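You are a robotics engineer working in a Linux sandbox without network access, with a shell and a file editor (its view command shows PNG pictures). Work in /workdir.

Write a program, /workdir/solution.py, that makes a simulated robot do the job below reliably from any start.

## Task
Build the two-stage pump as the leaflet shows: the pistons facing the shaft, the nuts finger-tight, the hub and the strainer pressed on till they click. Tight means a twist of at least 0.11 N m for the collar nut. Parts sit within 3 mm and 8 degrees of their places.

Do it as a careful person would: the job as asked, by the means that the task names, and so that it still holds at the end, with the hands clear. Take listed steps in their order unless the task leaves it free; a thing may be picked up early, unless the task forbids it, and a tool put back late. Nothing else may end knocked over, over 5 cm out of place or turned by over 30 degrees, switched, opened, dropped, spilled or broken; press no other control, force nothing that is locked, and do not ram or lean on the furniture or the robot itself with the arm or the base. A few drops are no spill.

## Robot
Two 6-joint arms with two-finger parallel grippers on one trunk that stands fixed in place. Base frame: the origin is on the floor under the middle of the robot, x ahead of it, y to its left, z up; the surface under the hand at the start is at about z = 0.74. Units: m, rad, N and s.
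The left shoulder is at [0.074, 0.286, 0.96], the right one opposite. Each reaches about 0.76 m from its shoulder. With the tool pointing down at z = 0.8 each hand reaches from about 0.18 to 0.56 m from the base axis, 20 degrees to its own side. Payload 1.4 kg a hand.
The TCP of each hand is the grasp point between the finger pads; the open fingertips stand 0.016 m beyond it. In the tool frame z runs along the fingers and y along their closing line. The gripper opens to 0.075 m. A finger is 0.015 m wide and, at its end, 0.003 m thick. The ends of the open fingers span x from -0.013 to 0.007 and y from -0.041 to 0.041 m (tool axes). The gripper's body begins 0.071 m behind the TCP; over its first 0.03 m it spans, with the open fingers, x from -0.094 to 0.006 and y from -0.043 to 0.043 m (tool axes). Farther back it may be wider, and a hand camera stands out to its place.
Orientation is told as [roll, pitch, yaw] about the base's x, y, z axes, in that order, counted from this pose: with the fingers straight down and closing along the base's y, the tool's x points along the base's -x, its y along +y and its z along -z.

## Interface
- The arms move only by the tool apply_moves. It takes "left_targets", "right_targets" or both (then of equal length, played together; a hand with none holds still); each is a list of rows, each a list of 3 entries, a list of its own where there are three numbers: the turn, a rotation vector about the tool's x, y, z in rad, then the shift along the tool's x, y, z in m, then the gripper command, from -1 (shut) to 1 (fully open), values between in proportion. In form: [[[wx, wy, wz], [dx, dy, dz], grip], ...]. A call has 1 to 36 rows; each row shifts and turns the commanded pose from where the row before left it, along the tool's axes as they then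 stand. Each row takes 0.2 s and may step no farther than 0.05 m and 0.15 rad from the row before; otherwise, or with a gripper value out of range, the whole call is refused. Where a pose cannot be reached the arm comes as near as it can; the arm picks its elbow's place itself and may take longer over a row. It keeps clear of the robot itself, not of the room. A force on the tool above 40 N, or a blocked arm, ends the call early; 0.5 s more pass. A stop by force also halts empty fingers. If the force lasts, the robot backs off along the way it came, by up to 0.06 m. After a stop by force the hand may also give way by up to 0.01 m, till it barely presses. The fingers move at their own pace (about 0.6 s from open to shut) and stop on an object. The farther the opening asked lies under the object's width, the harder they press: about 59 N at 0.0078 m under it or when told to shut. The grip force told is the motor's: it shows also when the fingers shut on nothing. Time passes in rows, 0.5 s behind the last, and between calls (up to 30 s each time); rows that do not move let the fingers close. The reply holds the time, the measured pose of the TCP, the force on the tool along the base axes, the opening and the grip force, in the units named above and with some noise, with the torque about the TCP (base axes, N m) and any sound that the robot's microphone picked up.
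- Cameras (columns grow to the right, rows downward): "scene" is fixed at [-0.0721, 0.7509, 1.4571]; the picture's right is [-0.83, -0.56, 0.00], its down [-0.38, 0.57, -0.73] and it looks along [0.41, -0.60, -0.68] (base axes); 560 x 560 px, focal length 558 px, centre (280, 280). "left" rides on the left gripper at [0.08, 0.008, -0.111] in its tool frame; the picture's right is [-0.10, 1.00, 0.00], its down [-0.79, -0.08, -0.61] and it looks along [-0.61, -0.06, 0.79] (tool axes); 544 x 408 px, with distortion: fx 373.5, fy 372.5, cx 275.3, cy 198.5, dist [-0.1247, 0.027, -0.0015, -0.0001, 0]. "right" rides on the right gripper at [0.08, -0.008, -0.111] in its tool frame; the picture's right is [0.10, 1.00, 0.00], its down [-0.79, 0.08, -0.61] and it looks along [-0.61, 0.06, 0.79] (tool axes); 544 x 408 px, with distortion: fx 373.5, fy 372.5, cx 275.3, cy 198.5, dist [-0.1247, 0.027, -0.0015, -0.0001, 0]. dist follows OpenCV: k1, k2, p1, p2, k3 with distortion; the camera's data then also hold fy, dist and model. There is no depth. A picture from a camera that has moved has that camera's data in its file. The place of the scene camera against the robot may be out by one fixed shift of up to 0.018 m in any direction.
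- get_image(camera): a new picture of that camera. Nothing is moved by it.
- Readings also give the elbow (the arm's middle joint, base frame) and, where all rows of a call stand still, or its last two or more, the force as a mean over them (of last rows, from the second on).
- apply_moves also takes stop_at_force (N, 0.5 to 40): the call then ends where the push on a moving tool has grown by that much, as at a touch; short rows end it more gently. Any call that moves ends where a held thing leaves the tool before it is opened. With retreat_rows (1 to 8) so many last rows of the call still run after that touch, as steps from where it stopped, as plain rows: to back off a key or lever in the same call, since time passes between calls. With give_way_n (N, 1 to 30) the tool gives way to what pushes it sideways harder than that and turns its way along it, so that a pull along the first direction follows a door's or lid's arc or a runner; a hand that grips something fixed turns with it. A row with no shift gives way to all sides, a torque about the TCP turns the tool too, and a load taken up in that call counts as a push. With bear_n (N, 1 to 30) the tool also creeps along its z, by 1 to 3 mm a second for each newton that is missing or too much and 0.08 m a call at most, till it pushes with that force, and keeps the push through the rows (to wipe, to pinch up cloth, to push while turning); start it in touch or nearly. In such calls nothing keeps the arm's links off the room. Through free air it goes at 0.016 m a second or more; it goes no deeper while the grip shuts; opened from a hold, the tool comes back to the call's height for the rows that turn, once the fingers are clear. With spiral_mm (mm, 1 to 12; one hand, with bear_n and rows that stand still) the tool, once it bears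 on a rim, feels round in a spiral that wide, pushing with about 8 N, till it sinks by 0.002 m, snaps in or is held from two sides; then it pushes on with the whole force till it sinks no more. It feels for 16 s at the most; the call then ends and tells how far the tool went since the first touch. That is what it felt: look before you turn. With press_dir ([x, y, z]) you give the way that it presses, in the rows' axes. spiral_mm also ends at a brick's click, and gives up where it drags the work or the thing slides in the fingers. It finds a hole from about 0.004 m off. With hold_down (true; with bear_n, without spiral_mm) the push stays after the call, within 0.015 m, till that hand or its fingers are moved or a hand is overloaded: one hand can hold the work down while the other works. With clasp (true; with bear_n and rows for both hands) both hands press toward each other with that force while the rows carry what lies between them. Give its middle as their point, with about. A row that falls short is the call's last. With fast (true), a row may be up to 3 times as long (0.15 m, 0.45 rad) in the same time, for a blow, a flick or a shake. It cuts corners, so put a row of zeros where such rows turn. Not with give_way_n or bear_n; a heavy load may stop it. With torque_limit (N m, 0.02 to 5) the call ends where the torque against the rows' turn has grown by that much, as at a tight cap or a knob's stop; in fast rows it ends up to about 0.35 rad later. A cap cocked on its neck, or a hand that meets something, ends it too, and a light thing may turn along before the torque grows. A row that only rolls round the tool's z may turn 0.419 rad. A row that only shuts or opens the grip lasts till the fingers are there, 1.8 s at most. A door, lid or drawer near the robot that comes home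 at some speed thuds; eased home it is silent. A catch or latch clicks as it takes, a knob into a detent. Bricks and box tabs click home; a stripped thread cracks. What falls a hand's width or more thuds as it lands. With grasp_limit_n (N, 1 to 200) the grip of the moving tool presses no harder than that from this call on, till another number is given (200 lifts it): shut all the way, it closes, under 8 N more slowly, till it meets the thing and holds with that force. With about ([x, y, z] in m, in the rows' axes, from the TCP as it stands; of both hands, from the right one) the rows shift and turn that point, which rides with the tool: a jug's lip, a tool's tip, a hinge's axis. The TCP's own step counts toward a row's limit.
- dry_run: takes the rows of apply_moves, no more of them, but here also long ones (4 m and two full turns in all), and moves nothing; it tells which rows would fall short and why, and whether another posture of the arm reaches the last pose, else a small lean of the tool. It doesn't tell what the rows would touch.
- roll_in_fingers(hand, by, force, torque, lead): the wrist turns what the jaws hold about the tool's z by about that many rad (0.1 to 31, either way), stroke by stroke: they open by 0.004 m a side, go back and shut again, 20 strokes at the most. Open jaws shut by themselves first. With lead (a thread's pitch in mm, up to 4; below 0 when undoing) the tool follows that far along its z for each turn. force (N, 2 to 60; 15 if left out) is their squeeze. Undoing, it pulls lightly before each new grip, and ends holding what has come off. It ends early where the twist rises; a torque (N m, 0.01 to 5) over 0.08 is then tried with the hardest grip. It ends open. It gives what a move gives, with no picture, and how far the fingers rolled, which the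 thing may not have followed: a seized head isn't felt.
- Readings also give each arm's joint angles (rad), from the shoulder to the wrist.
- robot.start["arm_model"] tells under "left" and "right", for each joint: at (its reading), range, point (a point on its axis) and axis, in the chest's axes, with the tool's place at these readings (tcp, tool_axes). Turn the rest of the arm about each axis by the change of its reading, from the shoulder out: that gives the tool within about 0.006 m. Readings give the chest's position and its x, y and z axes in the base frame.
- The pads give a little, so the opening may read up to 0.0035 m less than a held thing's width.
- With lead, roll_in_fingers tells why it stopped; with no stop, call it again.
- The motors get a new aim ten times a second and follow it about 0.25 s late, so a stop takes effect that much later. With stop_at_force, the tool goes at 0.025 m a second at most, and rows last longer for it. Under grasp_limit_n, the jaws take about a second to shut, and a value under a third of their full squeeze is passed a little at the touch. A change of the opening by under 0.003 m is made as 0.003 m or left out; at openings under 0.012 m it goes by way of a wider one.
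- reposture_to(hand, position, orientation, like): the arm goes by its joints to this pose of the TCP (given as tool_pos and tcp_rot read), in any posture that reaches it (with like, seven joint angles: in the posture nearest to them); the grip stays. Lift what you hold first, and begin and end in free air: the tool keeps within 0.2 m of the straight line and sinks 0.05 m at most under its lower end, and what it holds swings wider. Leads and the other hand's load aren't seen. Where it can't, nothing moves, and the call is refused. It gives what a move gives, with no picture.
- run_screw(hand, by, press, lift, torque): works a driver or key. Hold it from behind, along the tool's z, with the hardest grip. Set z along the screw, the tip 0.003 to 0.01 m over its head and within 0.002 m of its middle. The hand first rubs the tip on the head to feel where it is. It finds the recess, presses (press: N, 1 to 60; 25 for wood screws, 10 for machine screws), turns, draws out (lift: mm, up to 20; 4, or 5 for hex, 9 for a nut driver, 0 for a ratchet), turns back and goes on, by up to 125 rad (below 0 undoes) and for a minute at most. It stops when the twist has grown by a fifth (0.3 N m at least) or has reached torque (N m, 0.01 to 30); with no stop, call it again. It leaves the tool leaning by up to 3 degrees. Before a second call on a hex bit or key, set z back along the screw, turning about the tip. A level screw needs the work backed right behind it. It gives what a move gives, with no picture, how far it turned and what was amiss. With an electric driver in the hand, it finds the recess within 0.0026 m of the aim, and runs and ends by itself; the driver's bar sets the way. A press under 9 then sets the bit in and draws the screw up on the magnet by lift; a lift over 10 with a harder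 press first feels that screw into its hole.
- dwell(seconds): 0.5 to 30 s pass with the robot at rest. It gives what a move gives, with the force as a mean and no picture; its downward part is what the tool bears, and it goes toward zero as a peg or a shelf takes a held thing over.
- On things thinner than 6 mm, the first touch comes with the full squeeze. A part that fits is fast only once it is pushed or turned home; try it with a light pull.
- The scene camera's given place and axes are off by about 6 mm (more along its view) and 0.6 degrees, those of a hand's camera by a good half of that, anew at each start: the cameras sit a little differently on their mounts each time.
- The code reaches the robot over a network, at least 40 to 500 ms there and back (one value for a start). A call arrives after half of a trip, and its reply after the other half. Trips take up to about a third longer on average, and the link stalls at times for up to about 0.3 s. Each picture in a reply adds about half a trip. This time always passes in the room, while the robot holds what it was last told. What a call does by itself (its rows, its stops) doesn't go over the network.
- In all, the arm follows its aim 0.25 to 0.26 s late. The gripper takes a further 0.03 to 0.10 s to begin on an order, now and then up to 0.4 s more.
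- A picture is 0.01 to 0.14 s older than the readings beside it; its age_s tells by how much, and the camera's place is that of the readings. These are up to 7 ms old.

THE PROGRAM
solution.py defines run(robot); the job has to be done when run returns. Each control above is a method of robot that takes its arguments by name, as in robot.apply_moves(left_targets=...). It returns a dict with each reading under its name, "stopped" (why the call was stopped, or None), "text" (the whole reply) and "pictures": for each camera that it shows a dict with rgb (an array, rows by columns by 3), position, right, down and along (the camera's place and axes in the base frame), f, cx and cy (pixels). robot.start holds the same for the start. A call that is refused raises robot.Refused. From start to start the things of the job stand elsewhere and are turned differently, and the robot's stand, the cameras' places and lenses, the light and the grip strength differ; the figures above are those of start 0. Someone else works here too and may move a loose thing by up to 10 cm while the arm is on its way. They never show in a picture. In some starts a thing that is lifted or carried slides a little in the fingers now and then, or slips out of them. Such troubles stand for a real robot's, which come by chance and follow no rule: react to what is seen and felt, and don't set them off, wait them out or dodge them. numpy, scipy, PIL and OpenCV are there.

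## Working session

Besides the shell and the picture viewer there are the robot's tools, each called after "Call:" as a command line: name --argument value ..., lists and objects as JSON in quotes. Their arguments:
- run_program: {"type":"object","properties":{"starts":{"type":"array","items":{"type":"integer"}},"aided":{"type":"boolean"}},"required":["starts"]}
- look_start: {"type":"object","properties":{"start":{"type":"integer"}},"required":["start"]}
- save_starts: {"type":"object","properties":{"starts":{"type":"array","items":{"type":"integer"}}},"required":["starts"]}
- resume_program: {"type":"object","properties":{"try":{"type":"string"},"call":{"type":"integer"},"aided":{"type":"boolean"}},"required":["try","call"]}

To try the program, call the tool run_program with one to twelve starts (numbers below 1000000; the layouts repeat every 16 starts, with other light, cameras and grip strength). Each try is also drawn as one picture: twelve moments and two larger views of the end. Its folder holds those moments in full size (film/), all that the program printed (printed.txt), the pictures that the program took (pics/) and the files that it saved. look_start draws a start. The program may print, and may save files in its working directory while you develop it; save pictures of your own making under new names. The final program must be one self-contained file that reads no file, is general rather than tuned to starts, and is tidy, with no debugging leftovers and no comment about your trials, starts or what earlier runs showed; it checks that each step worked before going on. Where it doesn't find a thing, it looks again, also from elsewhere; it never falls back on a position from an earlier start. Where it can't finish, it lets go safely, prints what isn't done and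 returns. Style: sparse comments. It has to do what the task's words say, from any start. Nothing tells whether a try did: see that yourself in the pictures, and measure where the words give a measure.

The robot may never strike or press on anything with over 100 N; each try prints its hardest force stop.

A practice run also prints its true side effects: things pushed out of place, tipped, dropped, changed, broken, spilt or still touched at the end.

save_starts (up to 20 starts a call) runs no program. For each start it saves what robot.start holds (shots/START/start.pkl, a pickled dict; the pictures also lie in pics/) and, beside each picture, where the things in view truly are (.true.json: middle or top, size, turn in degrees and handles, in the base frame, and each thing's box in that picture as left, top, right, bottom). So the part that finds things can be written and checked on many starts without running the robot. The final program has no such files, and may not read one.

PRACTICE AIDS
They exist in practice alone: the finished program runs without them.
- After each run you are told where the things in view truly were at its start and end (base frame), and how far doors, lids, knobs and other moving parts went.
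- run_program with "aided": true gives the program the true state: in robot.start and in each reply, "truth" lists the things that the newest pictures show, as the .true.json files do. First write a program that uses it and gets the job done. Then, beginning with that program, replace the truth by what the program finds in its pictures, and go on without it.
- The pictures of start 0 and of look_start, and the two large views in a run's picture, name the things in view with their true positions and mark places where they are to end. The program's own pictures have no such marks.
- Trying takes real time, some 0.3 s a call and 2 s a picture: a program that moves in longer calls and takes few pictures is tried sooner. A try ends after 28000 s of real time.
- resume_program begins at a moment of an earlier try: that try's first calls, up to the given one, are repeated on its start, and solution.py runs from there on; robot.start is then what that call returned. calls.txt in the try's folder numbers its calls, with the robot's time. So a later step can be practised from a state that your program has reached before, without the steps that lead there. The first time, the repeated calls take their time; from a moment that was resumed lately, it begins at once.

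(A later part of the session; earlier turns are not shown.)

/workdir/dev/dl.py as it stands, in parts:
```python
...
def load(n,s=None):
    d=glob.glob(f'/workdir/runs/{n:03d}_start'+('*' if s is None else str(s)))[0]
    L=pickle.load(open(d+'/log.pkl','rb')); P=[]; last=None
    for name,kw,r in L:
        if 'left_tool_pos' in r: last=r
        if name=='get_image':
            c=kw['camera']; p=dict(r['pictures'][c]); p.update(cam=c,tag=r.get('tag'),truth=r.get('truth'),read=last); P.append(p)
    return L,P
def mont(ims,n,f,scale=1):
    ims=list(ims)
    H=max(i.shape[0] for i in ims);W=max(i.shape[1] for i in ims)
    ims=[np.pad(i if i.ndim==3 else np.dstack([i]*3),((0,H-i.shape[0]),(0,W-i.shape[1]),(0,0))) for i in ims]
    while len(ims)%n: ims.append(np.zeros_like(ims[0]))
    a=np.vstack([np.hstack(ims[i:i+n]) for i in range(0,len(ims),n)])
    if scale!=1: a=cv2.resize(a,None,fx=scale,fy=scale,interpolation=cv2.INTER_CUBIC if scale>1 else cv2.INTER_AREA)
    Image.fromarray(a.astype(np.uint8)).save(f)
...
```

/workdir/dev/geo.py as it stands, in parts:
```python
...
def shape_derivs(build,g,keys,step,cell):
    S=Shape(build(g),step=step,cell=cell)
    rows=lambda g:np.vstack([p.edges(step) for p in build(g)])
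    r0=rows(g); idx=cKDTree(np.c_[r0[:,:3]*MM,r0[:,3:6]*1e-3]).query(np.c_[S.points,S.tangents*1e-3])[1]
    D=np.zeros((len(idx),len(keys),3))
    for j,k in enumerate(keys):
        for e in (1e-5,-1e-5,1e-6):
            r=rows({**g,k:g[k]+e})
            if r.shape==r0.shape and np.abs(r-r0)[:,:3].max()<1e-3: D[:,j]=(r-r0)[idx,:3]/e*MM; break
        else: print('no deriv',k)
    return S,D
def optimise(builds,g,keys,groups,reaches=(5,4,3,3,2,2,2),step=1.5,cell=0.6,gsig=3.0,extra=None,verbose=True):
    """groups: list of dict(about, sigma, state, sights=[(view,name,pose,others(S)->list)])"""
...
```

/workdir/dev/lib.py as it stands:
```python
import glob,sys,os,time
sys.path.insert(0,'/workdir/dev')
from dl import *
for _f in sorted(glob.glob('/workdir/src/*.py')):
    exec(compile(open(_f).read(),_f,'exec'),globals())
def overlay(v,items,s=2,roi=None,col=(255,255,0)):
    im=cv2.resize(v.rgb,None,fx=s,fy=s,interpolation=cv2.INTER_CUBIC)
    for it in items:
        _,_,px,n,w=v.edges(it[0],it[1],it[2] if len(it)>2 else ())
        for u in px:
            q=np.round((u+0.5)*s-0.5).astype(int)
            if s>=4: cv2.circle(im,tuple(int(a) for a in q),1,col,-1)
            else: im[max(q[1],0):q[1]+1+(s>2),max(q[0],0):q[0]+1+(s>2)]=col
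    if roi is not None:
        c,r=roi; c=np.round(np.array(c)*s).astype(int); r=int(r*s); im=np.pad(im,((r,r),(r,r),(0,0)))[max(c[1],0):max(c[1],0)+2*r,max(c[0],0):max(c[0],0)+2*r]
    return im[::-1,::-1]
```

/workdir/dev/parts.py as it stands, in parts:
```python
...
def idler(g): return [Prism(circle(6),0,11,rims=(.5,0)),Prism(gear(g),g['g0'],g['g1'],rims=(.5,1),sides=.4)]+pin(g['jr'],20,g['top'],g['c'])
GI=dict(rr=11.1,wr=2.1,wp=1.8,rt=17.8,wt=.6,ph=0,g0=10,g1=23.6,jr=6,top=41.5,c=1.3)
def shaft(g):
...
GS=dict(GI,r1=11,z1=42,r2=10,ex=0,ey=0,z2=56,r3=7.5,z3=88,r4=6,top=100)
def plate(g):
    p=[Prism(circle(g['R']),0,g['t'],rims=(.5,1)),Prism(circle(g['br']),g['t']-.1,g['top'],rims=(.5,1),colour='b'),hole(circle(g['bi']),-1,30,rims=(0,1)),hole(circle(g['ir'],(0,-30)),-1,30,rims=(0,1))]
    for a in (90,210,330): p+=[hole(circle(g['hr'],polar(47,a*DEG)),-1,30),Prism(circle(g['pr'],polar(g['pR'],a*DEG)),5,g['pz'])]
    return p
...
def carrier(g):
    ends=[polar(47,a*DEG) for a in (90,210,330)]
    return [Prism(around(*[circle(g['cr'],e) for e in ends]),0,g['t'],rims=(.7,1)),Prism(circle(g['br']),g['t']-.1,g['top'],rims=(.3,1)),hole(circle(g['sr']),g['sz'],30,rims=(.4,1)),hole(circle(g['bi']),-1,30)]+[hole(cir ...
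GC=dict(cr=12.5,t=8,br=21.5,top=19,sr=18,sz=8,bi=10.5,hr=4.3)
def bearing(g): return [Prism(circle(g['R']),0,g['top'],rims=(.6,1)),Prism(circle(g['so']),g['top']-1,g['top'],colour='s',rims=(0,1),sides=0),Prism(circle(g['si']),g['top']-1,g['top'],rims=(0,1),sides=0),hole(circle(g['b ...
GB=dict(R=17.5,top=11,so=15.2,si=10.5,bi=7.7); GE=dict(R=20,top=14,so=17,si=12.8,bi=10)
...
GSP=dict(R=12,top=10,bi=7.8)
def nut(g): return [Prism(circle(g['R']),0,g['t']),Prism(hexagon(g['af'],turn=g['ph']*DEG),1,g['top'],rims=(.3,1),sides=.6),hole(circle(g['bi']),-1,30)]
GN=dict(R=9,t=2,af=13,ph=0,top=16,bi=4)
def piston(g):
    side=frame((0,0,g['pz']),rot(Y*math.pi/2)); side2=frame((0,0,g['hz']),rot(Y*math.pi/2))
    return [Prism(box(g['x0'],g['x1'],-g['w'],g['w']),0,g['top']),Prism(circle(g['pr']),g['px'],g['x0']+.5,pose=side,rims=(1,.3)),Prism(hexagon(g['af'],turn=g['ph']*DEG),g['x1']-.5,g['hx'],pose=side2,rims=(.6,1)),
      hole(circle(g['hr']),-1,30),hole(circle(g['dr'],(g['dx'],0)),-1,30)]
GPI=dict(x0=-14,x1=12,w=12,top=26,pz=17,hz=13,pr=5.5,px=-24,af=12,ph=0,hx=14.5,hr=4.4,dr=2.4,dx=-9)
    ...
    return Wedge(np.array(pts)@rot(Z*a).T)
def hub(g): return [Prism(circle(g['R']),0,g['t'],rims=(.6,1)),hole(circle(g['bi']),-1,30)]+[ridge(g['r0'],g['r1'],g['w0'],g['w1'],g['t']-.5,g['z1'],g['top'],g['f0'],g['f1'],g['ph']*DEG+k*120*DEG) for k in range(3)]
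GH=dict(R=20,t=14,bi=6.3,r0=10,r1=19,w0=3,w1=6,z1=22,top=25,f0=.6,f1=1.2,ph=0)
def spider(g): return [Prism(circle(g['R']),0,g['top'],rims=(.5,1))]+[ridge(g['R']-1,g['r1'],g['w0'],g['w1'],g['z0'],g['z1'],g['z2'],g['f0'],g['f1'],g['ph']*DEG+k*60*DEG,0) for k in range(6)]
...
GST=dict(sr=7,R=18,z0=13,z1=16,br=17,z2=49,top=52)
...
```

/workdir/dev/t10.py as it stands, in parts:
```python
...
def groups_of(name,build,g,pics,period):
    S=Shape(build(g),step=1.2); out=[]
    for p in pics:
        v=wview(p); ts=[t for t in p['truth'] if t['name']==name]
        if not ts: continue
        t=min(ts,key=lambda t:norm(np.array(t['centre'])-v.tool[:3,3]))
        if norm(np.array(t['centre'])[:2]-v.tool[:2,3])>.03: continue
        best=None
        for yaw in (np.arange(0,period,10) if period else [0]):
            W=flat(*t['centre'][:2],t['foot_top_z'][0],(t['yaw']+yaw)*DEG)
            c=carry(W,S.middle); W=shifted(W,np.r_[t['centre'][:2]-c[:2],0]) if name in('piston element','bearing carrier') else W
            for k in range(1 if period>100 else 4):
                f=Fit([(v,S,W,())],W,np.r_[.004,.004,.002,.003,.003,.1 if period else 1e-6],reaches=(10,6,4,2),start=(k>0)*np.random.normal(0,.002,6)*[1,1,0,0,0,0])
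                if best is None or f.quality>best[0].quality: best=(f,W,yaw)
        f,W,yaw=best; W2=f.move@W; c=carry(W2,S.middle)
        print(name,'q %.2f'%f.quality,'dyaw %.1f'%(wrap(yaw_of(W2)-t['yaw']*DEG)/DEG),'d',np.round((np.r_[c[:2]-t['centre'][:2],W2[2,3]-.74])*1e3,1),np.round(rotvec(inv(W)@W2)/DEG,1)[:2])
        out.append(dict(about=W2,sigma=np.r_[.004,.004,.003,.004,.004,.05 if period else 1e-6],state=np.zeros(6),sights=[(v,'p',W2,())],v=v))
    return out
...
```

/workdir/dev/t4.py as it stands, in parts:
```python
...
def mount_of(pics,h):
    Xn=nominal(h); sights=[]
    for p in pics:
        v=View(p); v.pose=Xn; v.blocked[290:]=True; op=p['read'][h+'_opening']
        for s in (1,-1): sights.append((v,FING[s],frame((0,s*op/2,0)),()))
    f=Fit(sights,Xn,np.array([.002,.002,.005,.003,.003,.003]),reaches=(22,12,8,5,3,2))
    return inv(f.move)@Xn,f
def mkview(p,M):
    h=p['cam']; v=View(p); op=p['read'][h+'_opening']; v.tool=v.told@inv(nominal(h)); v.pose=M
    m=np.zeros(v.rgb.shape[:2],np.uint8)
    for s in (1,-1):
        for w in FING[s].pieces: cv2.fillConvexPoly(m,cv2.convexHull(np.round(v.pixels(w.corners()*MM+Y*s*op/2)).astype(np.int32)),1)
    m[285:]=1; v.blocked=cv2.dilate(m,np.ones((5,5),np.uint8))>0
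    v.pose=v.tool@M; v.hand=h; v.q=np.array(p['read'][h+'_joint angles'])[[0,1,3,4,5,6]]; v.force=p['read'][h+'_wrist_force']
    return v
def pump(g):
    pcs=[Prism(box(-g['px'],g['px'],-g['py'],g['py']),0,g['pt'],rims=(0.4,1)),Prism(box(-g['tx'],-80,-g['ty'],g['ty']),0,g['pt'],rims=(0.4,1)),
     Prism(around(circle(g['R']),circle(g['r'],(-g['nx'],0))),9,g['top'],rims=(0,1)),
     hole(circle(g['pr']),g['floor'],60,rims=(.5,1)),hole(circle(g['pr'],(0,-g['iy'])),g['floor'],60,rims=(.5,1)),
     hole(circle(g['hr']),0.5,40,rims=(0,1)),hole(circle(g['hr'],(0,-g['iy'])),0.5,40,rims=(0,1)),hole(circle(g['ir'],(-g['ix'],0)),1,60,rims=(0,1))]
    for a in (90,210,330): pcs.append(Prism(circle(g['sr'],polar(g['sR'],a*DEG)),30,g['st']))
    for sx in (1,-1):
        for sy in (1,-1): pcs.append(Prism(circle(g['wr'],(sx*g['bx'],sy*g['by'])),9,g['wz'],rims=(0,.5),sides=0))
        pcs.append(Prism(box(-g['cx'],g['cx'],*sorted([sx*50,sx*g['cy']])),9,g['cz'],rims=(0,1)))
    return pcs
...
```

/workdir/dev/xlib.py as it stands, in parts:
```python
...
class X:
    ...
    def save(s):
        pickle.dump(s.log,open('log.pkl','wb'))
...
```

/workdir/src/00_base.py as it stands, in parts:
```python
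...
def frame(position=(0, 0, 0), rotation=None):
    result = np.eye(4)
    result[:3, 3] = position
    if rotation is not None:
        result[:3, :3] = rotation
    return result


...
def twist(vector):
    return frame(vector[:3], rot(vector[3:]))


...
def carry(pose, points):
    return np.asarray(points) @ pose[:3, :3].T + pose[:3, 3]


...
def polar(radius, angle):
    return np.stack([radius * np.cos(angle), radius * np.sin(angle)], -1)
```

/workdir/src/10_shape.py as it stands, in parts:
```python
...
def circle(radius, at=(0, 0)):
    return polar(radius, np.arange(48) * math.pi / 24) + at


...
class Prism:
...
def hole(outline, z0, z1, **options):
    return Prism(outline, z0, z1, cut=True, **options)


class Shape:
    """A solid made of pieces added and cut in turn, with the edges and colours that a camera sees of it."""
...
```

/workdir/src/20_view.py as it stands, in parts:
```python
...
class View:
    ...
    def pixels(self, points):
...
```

View /workdir/tmp/a.png

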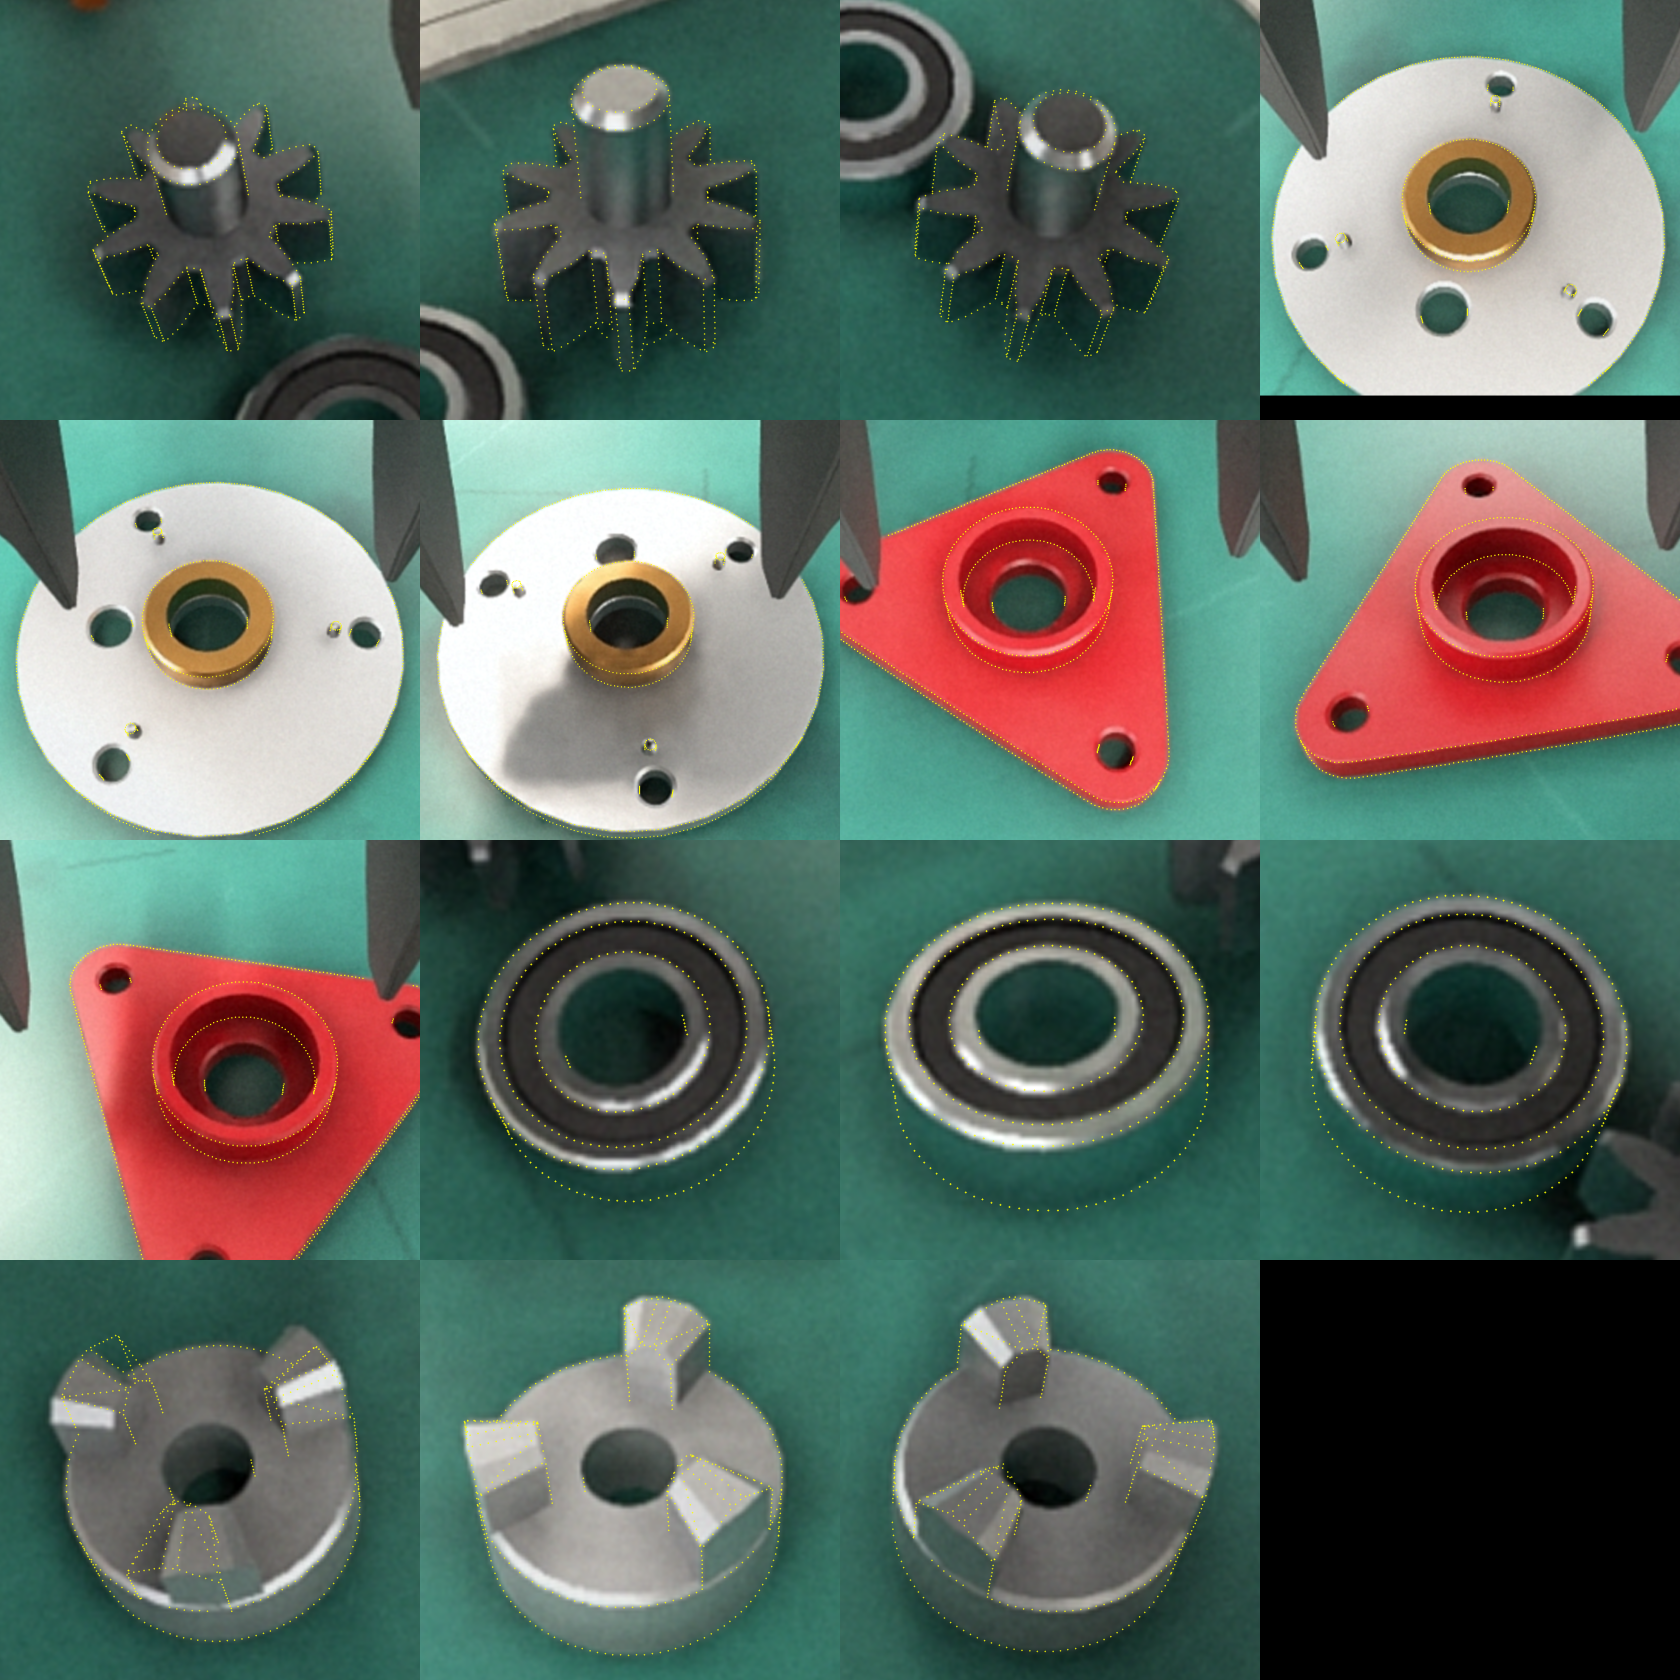

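```bash
cd /workdir/dev; python - <<'E'
s=open('geo.py').read()
a=s.index("        for e in (1e-5"); b=s.index("    return S,D")
s=s[:a]+'''        e=1e-4; r=rows({**g,k:g[k]+e}); d,i=cKDTree(r[:,:3]).query(r0[idx,:3])
        D[:,j]=(r[i,:3]-r0[idx,:3])/e*MM*(d<1e-2)[:,None]
'''+s[b:]
open('geo.py','w').write(s)
s=open('parts.py').read()
s=s.replace("hole(circle(g['bi']),-1,30,rims=(0,1)),hole(circle(g['ir'],(0,-30)),-1,30,rims=(0,1))","hole(circle(g['bi']),0,g['top'],rims=(.5,1)),hole(circle(g['ir'],(0,-30)),0,g['t'],rims=(.5,1))")
s=s.replace("hole(circle(g['hr'],polar(47,a*DEG)),-1,30),Prism(circle(g['pr'],polar(g['pR'],a*DEG)),5,g['pz'])","hole(circle(g['hr'],polar(47,a*DEG)),0,g['t'],rims=(.5,1)),Prism(circle(g['pr'],polar(g['pR'],a*DEG)),g['t'],g['pz'],rims=(.3,.3),sides=.3)")
s=s.replace("g['t']-.1,g['top'],rims=(.5,1),colour='b'","g['t'],g['top'],rims=(1,1),colour='b'")
s=s.replace("g['t']-.1,g['top'],rims=(.3,1)),hole(circle(g['sr']),g['sz'],30,rims=(.4,1)),hole(circle(g['bi']),-1,30)]+[hole(circle(g['hr'],e),-1,30)","g['t'],g['top'],rims=(.5,1)),hole(circle(g['sr']),g['sz'],g['top'],rims=(.4,1)),hole(circle(g['bi']),0,g['sz'],rims=(1,.5))]+[hole(circle(g['hr'],e),0,g['t'])")
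s=s.replace("hole(circle(g['bi']),-1,30,rims=(.4,1))","hole(circle(g['bi']),0,g['top'],rims=(.4,1))")
s=s.replace("1,g['top'],rims=(.3,1),sides=.6),hole(circle(g['bi']),-1,30)]","g['t'],g['top'],rims=(.3,1),sides=.6),hole(circle(g['bi']),0,g['top'])]")
s=s.replace("hole(circle(g['hr']),-1,30),hole(circle(g['dr'],(g['dx'],0)),-1,30)","hole(circle(g['hr']),0,g['top']),hole(circle(g['dr'],(g['dx'],0)),0,g['top'])")
s=s.replace("rims=(.6,1)),hole(circle(g['bi']),-1,30)]+[ridge","rims=(.6,1)),hole(circle(g['bi']),0,g['t'])]+[ridge")
s=s.replace("t=14,bi=6.3,r0=10,r1=19,w0=3,w1=6,z1=22,top=25,f0=.6,f1=1.2","t=13,bi=6.3,r0=10.6,r1=19.4,w0=3,w1=5.6,z1=22.5,top=25,f0=1.4,f1=2.6")
s=s.replace("rr=11.1,wr=2.1,wp=1.8,rt=17.8,wt=.6,ph=0,g0=10,g1=23.6,jr=6,top=41.5,c=1.3","rr=10.4,wr=2.3,wp=1.7,rt=17.6,wt=.8,ph=0,g0=9.7,g1=23.3,jr=6,top=41.5,c=1.5")
open('parts.py','w').write(s)
s=open('t4.py').read()
s=s.replace("g['floor'],60,","g['floor'],g['top'],").replace("0.5,40,rims=(0,1)","0.5,g['floor'],rims=(0,1)").replace("1,60,rims=(0,1)","1,g['top'],rims=(0,1)")
open('t4.py','w').write(s)
s=open('t10.py').read()
s=s.replace("range(1 if period>100 else 4)","range(1 if period>130 else 4)").replace("np.r_[.004,.004,.002,.003","np.r_[.004,.004,.003,.003")
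open('t10.py','w').write(s)
E
time python t10.py plate carrier sb hub eb spacer shaft | cut -c1-330
```

```text
port plate q 0.71 dyaw 90.9 d [-6.2 -1.8  1.9] [0.1 0.1]
port plate q 0.67 dyaw 91.1 d [-5.8 -1.5  2.7] [-0.   0.1]
port plate q 0.66 dyaw 91.0 d [-5.6 -1.2  2.5] [-0.1  0.1]
q mean 0.750 min 0.712 t=6.52(0.33) br=18.21(0.06) top=17.19(0.35) bi=11.82(0.07) ir=6.46(0.10) hr=4.45(0.07) pr=1.68(0.18) pR=37.20(0.25) pz=12.18(0.78)
bearing carrier q 0.64 dyaw 90.2 d [-4.5 -1.5  2.7] [ 0.  -0.1]
bearing carrier q 0.62 dyaw 90.5 d [-4.4  1.1  3.4] [-0. -0.]
bearing carrier q 0.61 dyaw 90.6 d [-4.6  0.2  4.1] [-0.  0.]
q mean 0.657 min 0.648 cr=12.61(0.09) t=7.24(0.15) br=21.21(0.08) sr=17.85(0.07) sz=7.11(0.29) bi=10.47(0.10) hr=4.46(0.07)
shaft bearing q 0.68 dyaw 0.0 d [-1.3  0.3 -0.5] [0. 0.]
shaft bearing q 0.70 dyaw 0.0 d [ 1.  -0.6 -0.5] [-0. -0.]
shaft bearing q 0.67 dyaw 0.0 d [-0.1  1.3  1.3] [0. 0.]
q mean 0.721 min 0.712 top=10.52(0.44) so=14.83(0.09) si=10.48(0.10) bi=7.70(0.11)
coupling hub q 0.51 dyaw 119.7 d [-3.7  2.3  2.9] [-0. -0.]
coupling hub q 0.52 dyaw 0.7 d [-2.9  1.6  4. ] [0. 0.]
coupling hub q 0.51 dyaw 120.3 d [-3.1  0.5  4. ] [0. 0.]
q mean 0.610 min 0.598 t=12.88(0.22) bi=6.17(0.11) r0=11.04(0.14) r1=19.70(0.12) w0=3.48(0.14) w1=5.98(0.15) z1=22.51(0.25) f0=1.93(0.22) f1=3.40(0.21)
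eccentric bearing q 0.61 dyaw 0.0 d [ 1.  -3.8 -2.2] [0. 0.]
eccentric bearing q 0.62 dyaw -0.0 d [-0.7 -0.3 -1.2] [ 0. -0.]
eccentric bearing q 0.65 dyaw -0.0 d [-2.2  1.8 -3.4] [ 0. -0.]
q mean 0.713 min 0.705 top=13.61(0.47) so=16.38(0.08) si=12.62(0.09) bi=9.84(0.09)
bronze spacer q 0.60 dyaw 0.0 d [ 1.2 -4.7 -3. ] [-0. -0.]
bronze spacer q 0.61 dyaw 0.0 d [ 0.3 -1.9 -2.4] [0. 0.]
bronze spacer q 0.61 dyaw -0.0 d [-1.6 -1.6 -1.4] [-0.  0.]
q mean 0.632 min 0.625 top=9.13(0.48) bi=7.83(0.11)
drive shaft q 0.54 dyaw 36.1 d [-3.1 -2.4  1.5] [-0.   0.1]
drive shaft q 0.47 dyaw 36.3 d [-3.  -2.6  0.5] [-0. -0.]
drive shaft q 0.47 dyaw 0.9 d [-2.2 -2.2  0.2] [-0. -0.]
q mean 0.541 min 0.518 rr=10.75(0.50) wr=2.40(0.23) wp=1.71(0.16) wt=0.70(0.23) g0=10.02(0.88) g1=23.21(0.63) jr=6.00(1.50) c=1.57(0.16) r1=10.67(0.18) z1=42.09(0.79) r2=9.35(0.17) ex=1.09(0.19) ey=-1.22(0.21) z2=54.96(0.66) r3=7.45(0.12) z3=87.29(0.57) r4=6.05(0.11)
real	0m26.162s
user	0m29.751s
sys	0m0.460s
```

View /workdir/tmp/a.png

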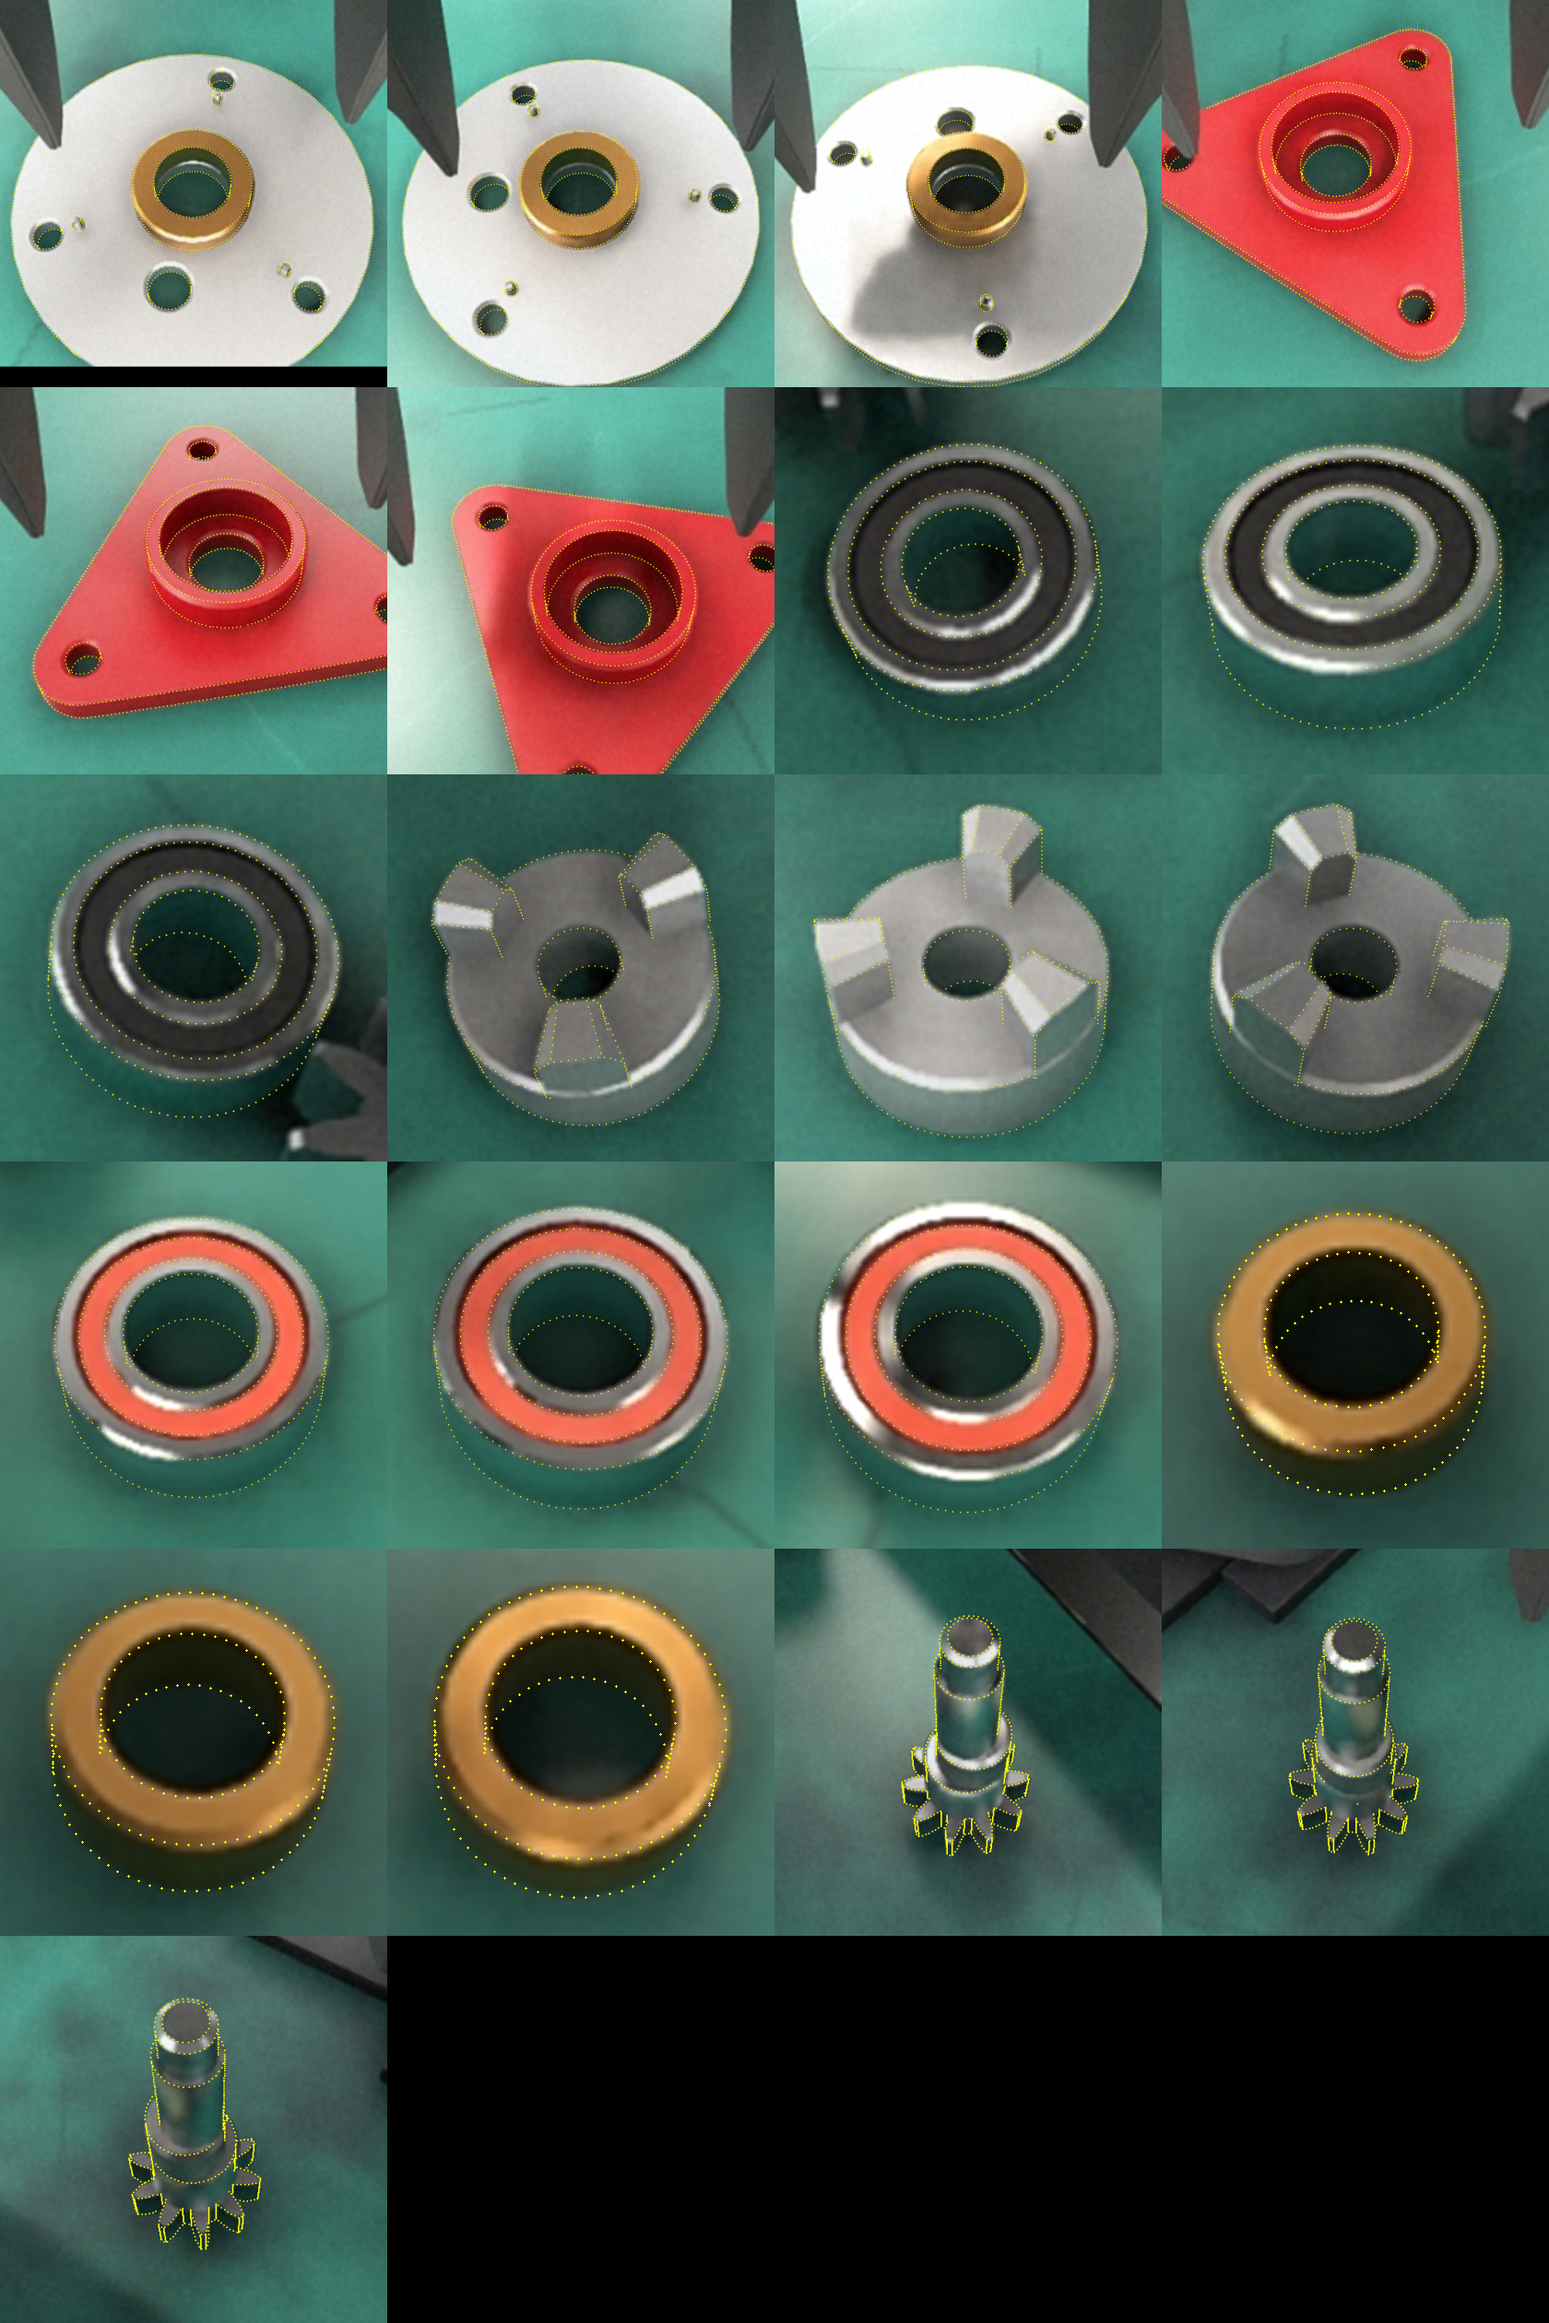

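```bash
cd /workdir/dev; time python t10.py piston spider nut | cut -c1-330; cat > t11.py <<'E'
from t10 import *
ims=[]
for s,name,build,g,fixed in ((11,'drive shaft',shaft,dict(GS,ex=1.1,ey=-1.2,r2=9.5,z2=55),['rt','ph','top','r4']),(9,'suction strainer',strainer,GST,['top'])):
    L,P=load(8,s); h=P[0]['cam']; Mh,_=mount_of(P,h); t=[t for t in P[0]['truth'] if t['name']==name][0]; print(t); G=[]; S=Shape(build(g),step=1.5)
    for p in P:
        v=mkview(p,Mh); best=None
        for k in range(150 if not G else 25):
            if not G:
                R=rot(Z*np.random.uniform(0,6.28))@rot(Y*t['tilt']*DEG)@rot(Z*np.random.uniform(0,6.28)); W=frame(np.array(t['centre'])-R@S.middle,R)
                R=rot(Z*(t['yaw']+np.random.randint(4)*90+np.random.normal(0,3))*DEG)@rot(Y*t['tilt']*DEG)@rot(Z*np.random.uniform(0,6.28)); W=frame(np.array(t['centre'])-R@S.middle,R)
            else: W=G[-1]['about']
            A=W@frame(S.middle)
            f=Fit([(v,S,W,())],A,np.r_[[.008]*3,[.06]*3],reaches=(12,8,4,2),start=np.random.normal(0,.006 if not G else .003,6))
            if best is None or f.quality>best[0].quality: best=(f,f.move@W)
        print(round(best[0].quality,2),carry(best[1],S.middle),best[1][:3,2],best[1][:3,0])
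        G.append(dict(about=best[1],sigma=np.r_[[.005]*3,[.04]*3],state=np.zeros(6),sights=[(v,'p',best[1],())],v=v))
    g,S,q=optimise({'p':build},g,[k for k in g if k not in fixed],G,step=1.0,cell=.5,reaches=(4,3,3,2,2,2),gsig=1.5)
    for gr in G[:4]:
        W=gr['about']@twist(gr['state']); c=gr['v'].pixels(carry(W,S['p'].middle)); r=S['p'].radius*2000
        ims.append(cv2.resize(overlay(gr['v'],[(S['p'],W)],4,(c,r)),(420,420),interpolation=cv2.INTER_AREA))
a=np.array(Image.open('../tmp/a.png')); mont(ims,4,'../tmp/b.png'); Image.fromarray(np.vstack([a,np.array(Image.open('../tmp/b.png'))])).save('../tmp/a.png')
E
python t11.py | cut -c1-400
```

```text
piston element q 0.59 dyaw 0.3 d [-0.1 -1.7  2. ] [ 0. -0.]
piston element q 0.55 dyaw 1.3 d [-0.5  0.8  2. ] [0. 0.]
piston element q 0.55 dyaw 1.1 d [-0.8  0.5  2. ] [-0.  0.]
piston element q 0.58 dyaw -0.1 d [ 0.5 -3.8  1.6] [-0. -0.]
piston element q 0.55 dyaw 1.1 d [ 0.3 -2.2  1.4] [0. 0.]
piston element q 0.55 dyaw 1.8 d [ 0.4 -1.9  1.6] [ 0. -0.]
piston element q 0.55 dyaw 1.7 d [ 3.  -1.2  2.7] [0. 0.]
piston element q 0.50 dyaw -178.7 d [-2.5 -2.5  2.7] [ 0. -0.]
piston element q 0.60 dyaw 0.9 d [4.1 1.1 2.2] [0. 0.]
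q mean 0.667 min 0.517 x0=-14.96(0.14) x1=11.98(0.13) top=25.58(0.24) pz=17.04(0.33) hz=14.38(0.50) pr=5.99(0.12) px=-24.75(0.18) af=12.00(0.47) ph=-0.14(1.43) hx=14.45(0.17) hr=4.39(0.08) dr=2.37(0.10) dx=-10.09(0.17)
drive spider q 0.13 dyaw 39.7 d [ 4.7 -0.8 -1.1] [0. 0.]
drive spider q 0.45 dyaw 0.7 d [0.2 1.8 3.5] [0. 0.]
drive spider q 0.50 dyaw 60.6 d [0.1 2.  3.1] [0. 0.]
q mean 0.467 min 0.121 R=10.31(0.13) top=10.05(0.32) w0=1.86(0.17) w1=3.34(0.11) z0=1.77(0.35) z1=9.14(0.28) z2=11.17(0.26) f0=1.02(0.15) f1=2.08(0.15)
collar nut q 0.69 dyaw 30.2 d [ 0.3 -3.7  1.4] [0. 0.]
collar nut q 0.64 dyaw 30.4 d [ 0.4 -1.2  0.8] [0. 0.]
collar nut q 0.65 dyaw 30.4 d [-0.3 -0.8  1.4] [0. 0.]
collar nut q 0.68 dyaw 30.3 d [ 1.9 -2.3  1.5] [-0.  0.]
collar nut q 0.70 dyaw 30.5 d [1.9 0.2 2.7] [-0. -0.]
collar nut q 0.68 dyaw 30.8 d [0.9 2.  2.9] [ 0. -0.]
q mean 0.695 min 0.666 R=8.95(0.11) t=1.53(0.29) af=13.26(0.16) bi=4.13(0.10)
{'name': 'drive shaft', 'centre': [0.446, -0.183, 0.753], 'size': [0.036, 0.034, 0.1], 'yaw': 176.0, 'tilt': 98, 'foot_top_z': [0.729, 0.777]}
0.38 [ 0.443 -0.183  0.754] [-0.061  -0.9868 -0.1499] [-0.3253  0.1616 -0.9317]
0.39 [ 0.4431 -0.1822  0.7541] [-0.0456 -0.9843 -0.1706] [-0.3346  0.176  -0.9258]
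0.44 [ 0.443  -0.1832  0.7523] [-0.0452 -0.9843 -0.1706] [-0.3368  0.1758 -0.925 ]
0.46 [ 0.4441 -0.1831  0.751 ] [-0.0514 -0.9874 -0.1498] [-0.3459  0.1583 -0.9248]
0.43 [ 0.4442 -0.1829  0.7507] [-0.0512 -0.9876 -0.1487] [-0.3405  0.1573 -0.927 ]
q mean 0.469 min 0.415 rr=10.46(0.30) wr=2.29(0.16) wp=1.67(0.18) wt=0.88(0.10) g0=9.58(0.17) g1=23.53(0.18) jr=5.29(0.17) c=0.23(0.23) r1=11.36(0.10) z1=41.50(0.23) r2=9.62(0.10) ex=0.40(0.29) ey=-1.46(0.20) z2=55.26(0.22) r3=7.43(0.08) z3=87.66(0.24)
{'name': 'suction strainer', 'centre': [0.325, 0.158, 0.758], 'size': [0.036, 0.036, 0.052], 'yaw': 120.0, 'tilt': 90, 'foot_top_z': [0.733, 0.783]}
0.41 [0.3217 0.154  0.7551] [-0.8509 -0.5077 -0.1349] [ 0.4786 -0.6433 -0.5976]
0.42 [0.323  0.1552 0.756 ] [-0.8775 -0.479   0.022 ] [ 0.3693 -0.7043 -0.6062]
0.48 [0.3272 0.1538 0.7455] [-0.8764 -0.4794  0.0459] [ 0.3569 -0.7104 -0.6066]
0.36 [0.3239 0.1555 0.7541] [-0.8776 -0.4695  0.0964] [ 0.3234 -0.7285 -0.6039]
0.37 [0.3233 0.1554 0.7552] [-0.8649 -0.49    0.109 ] [ 0.3332 -0.7227 -0.6056]
q mean 0.429 min 0.376 sr=7.07(0.20) R=17.90(0.19) z0=13.22(0.17) z1=16.11(0.18) br=17.09(0.13) z2=49.43(0.18)
real	0m11.947s
user	0m12.900s
sys	0m0.280s
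```

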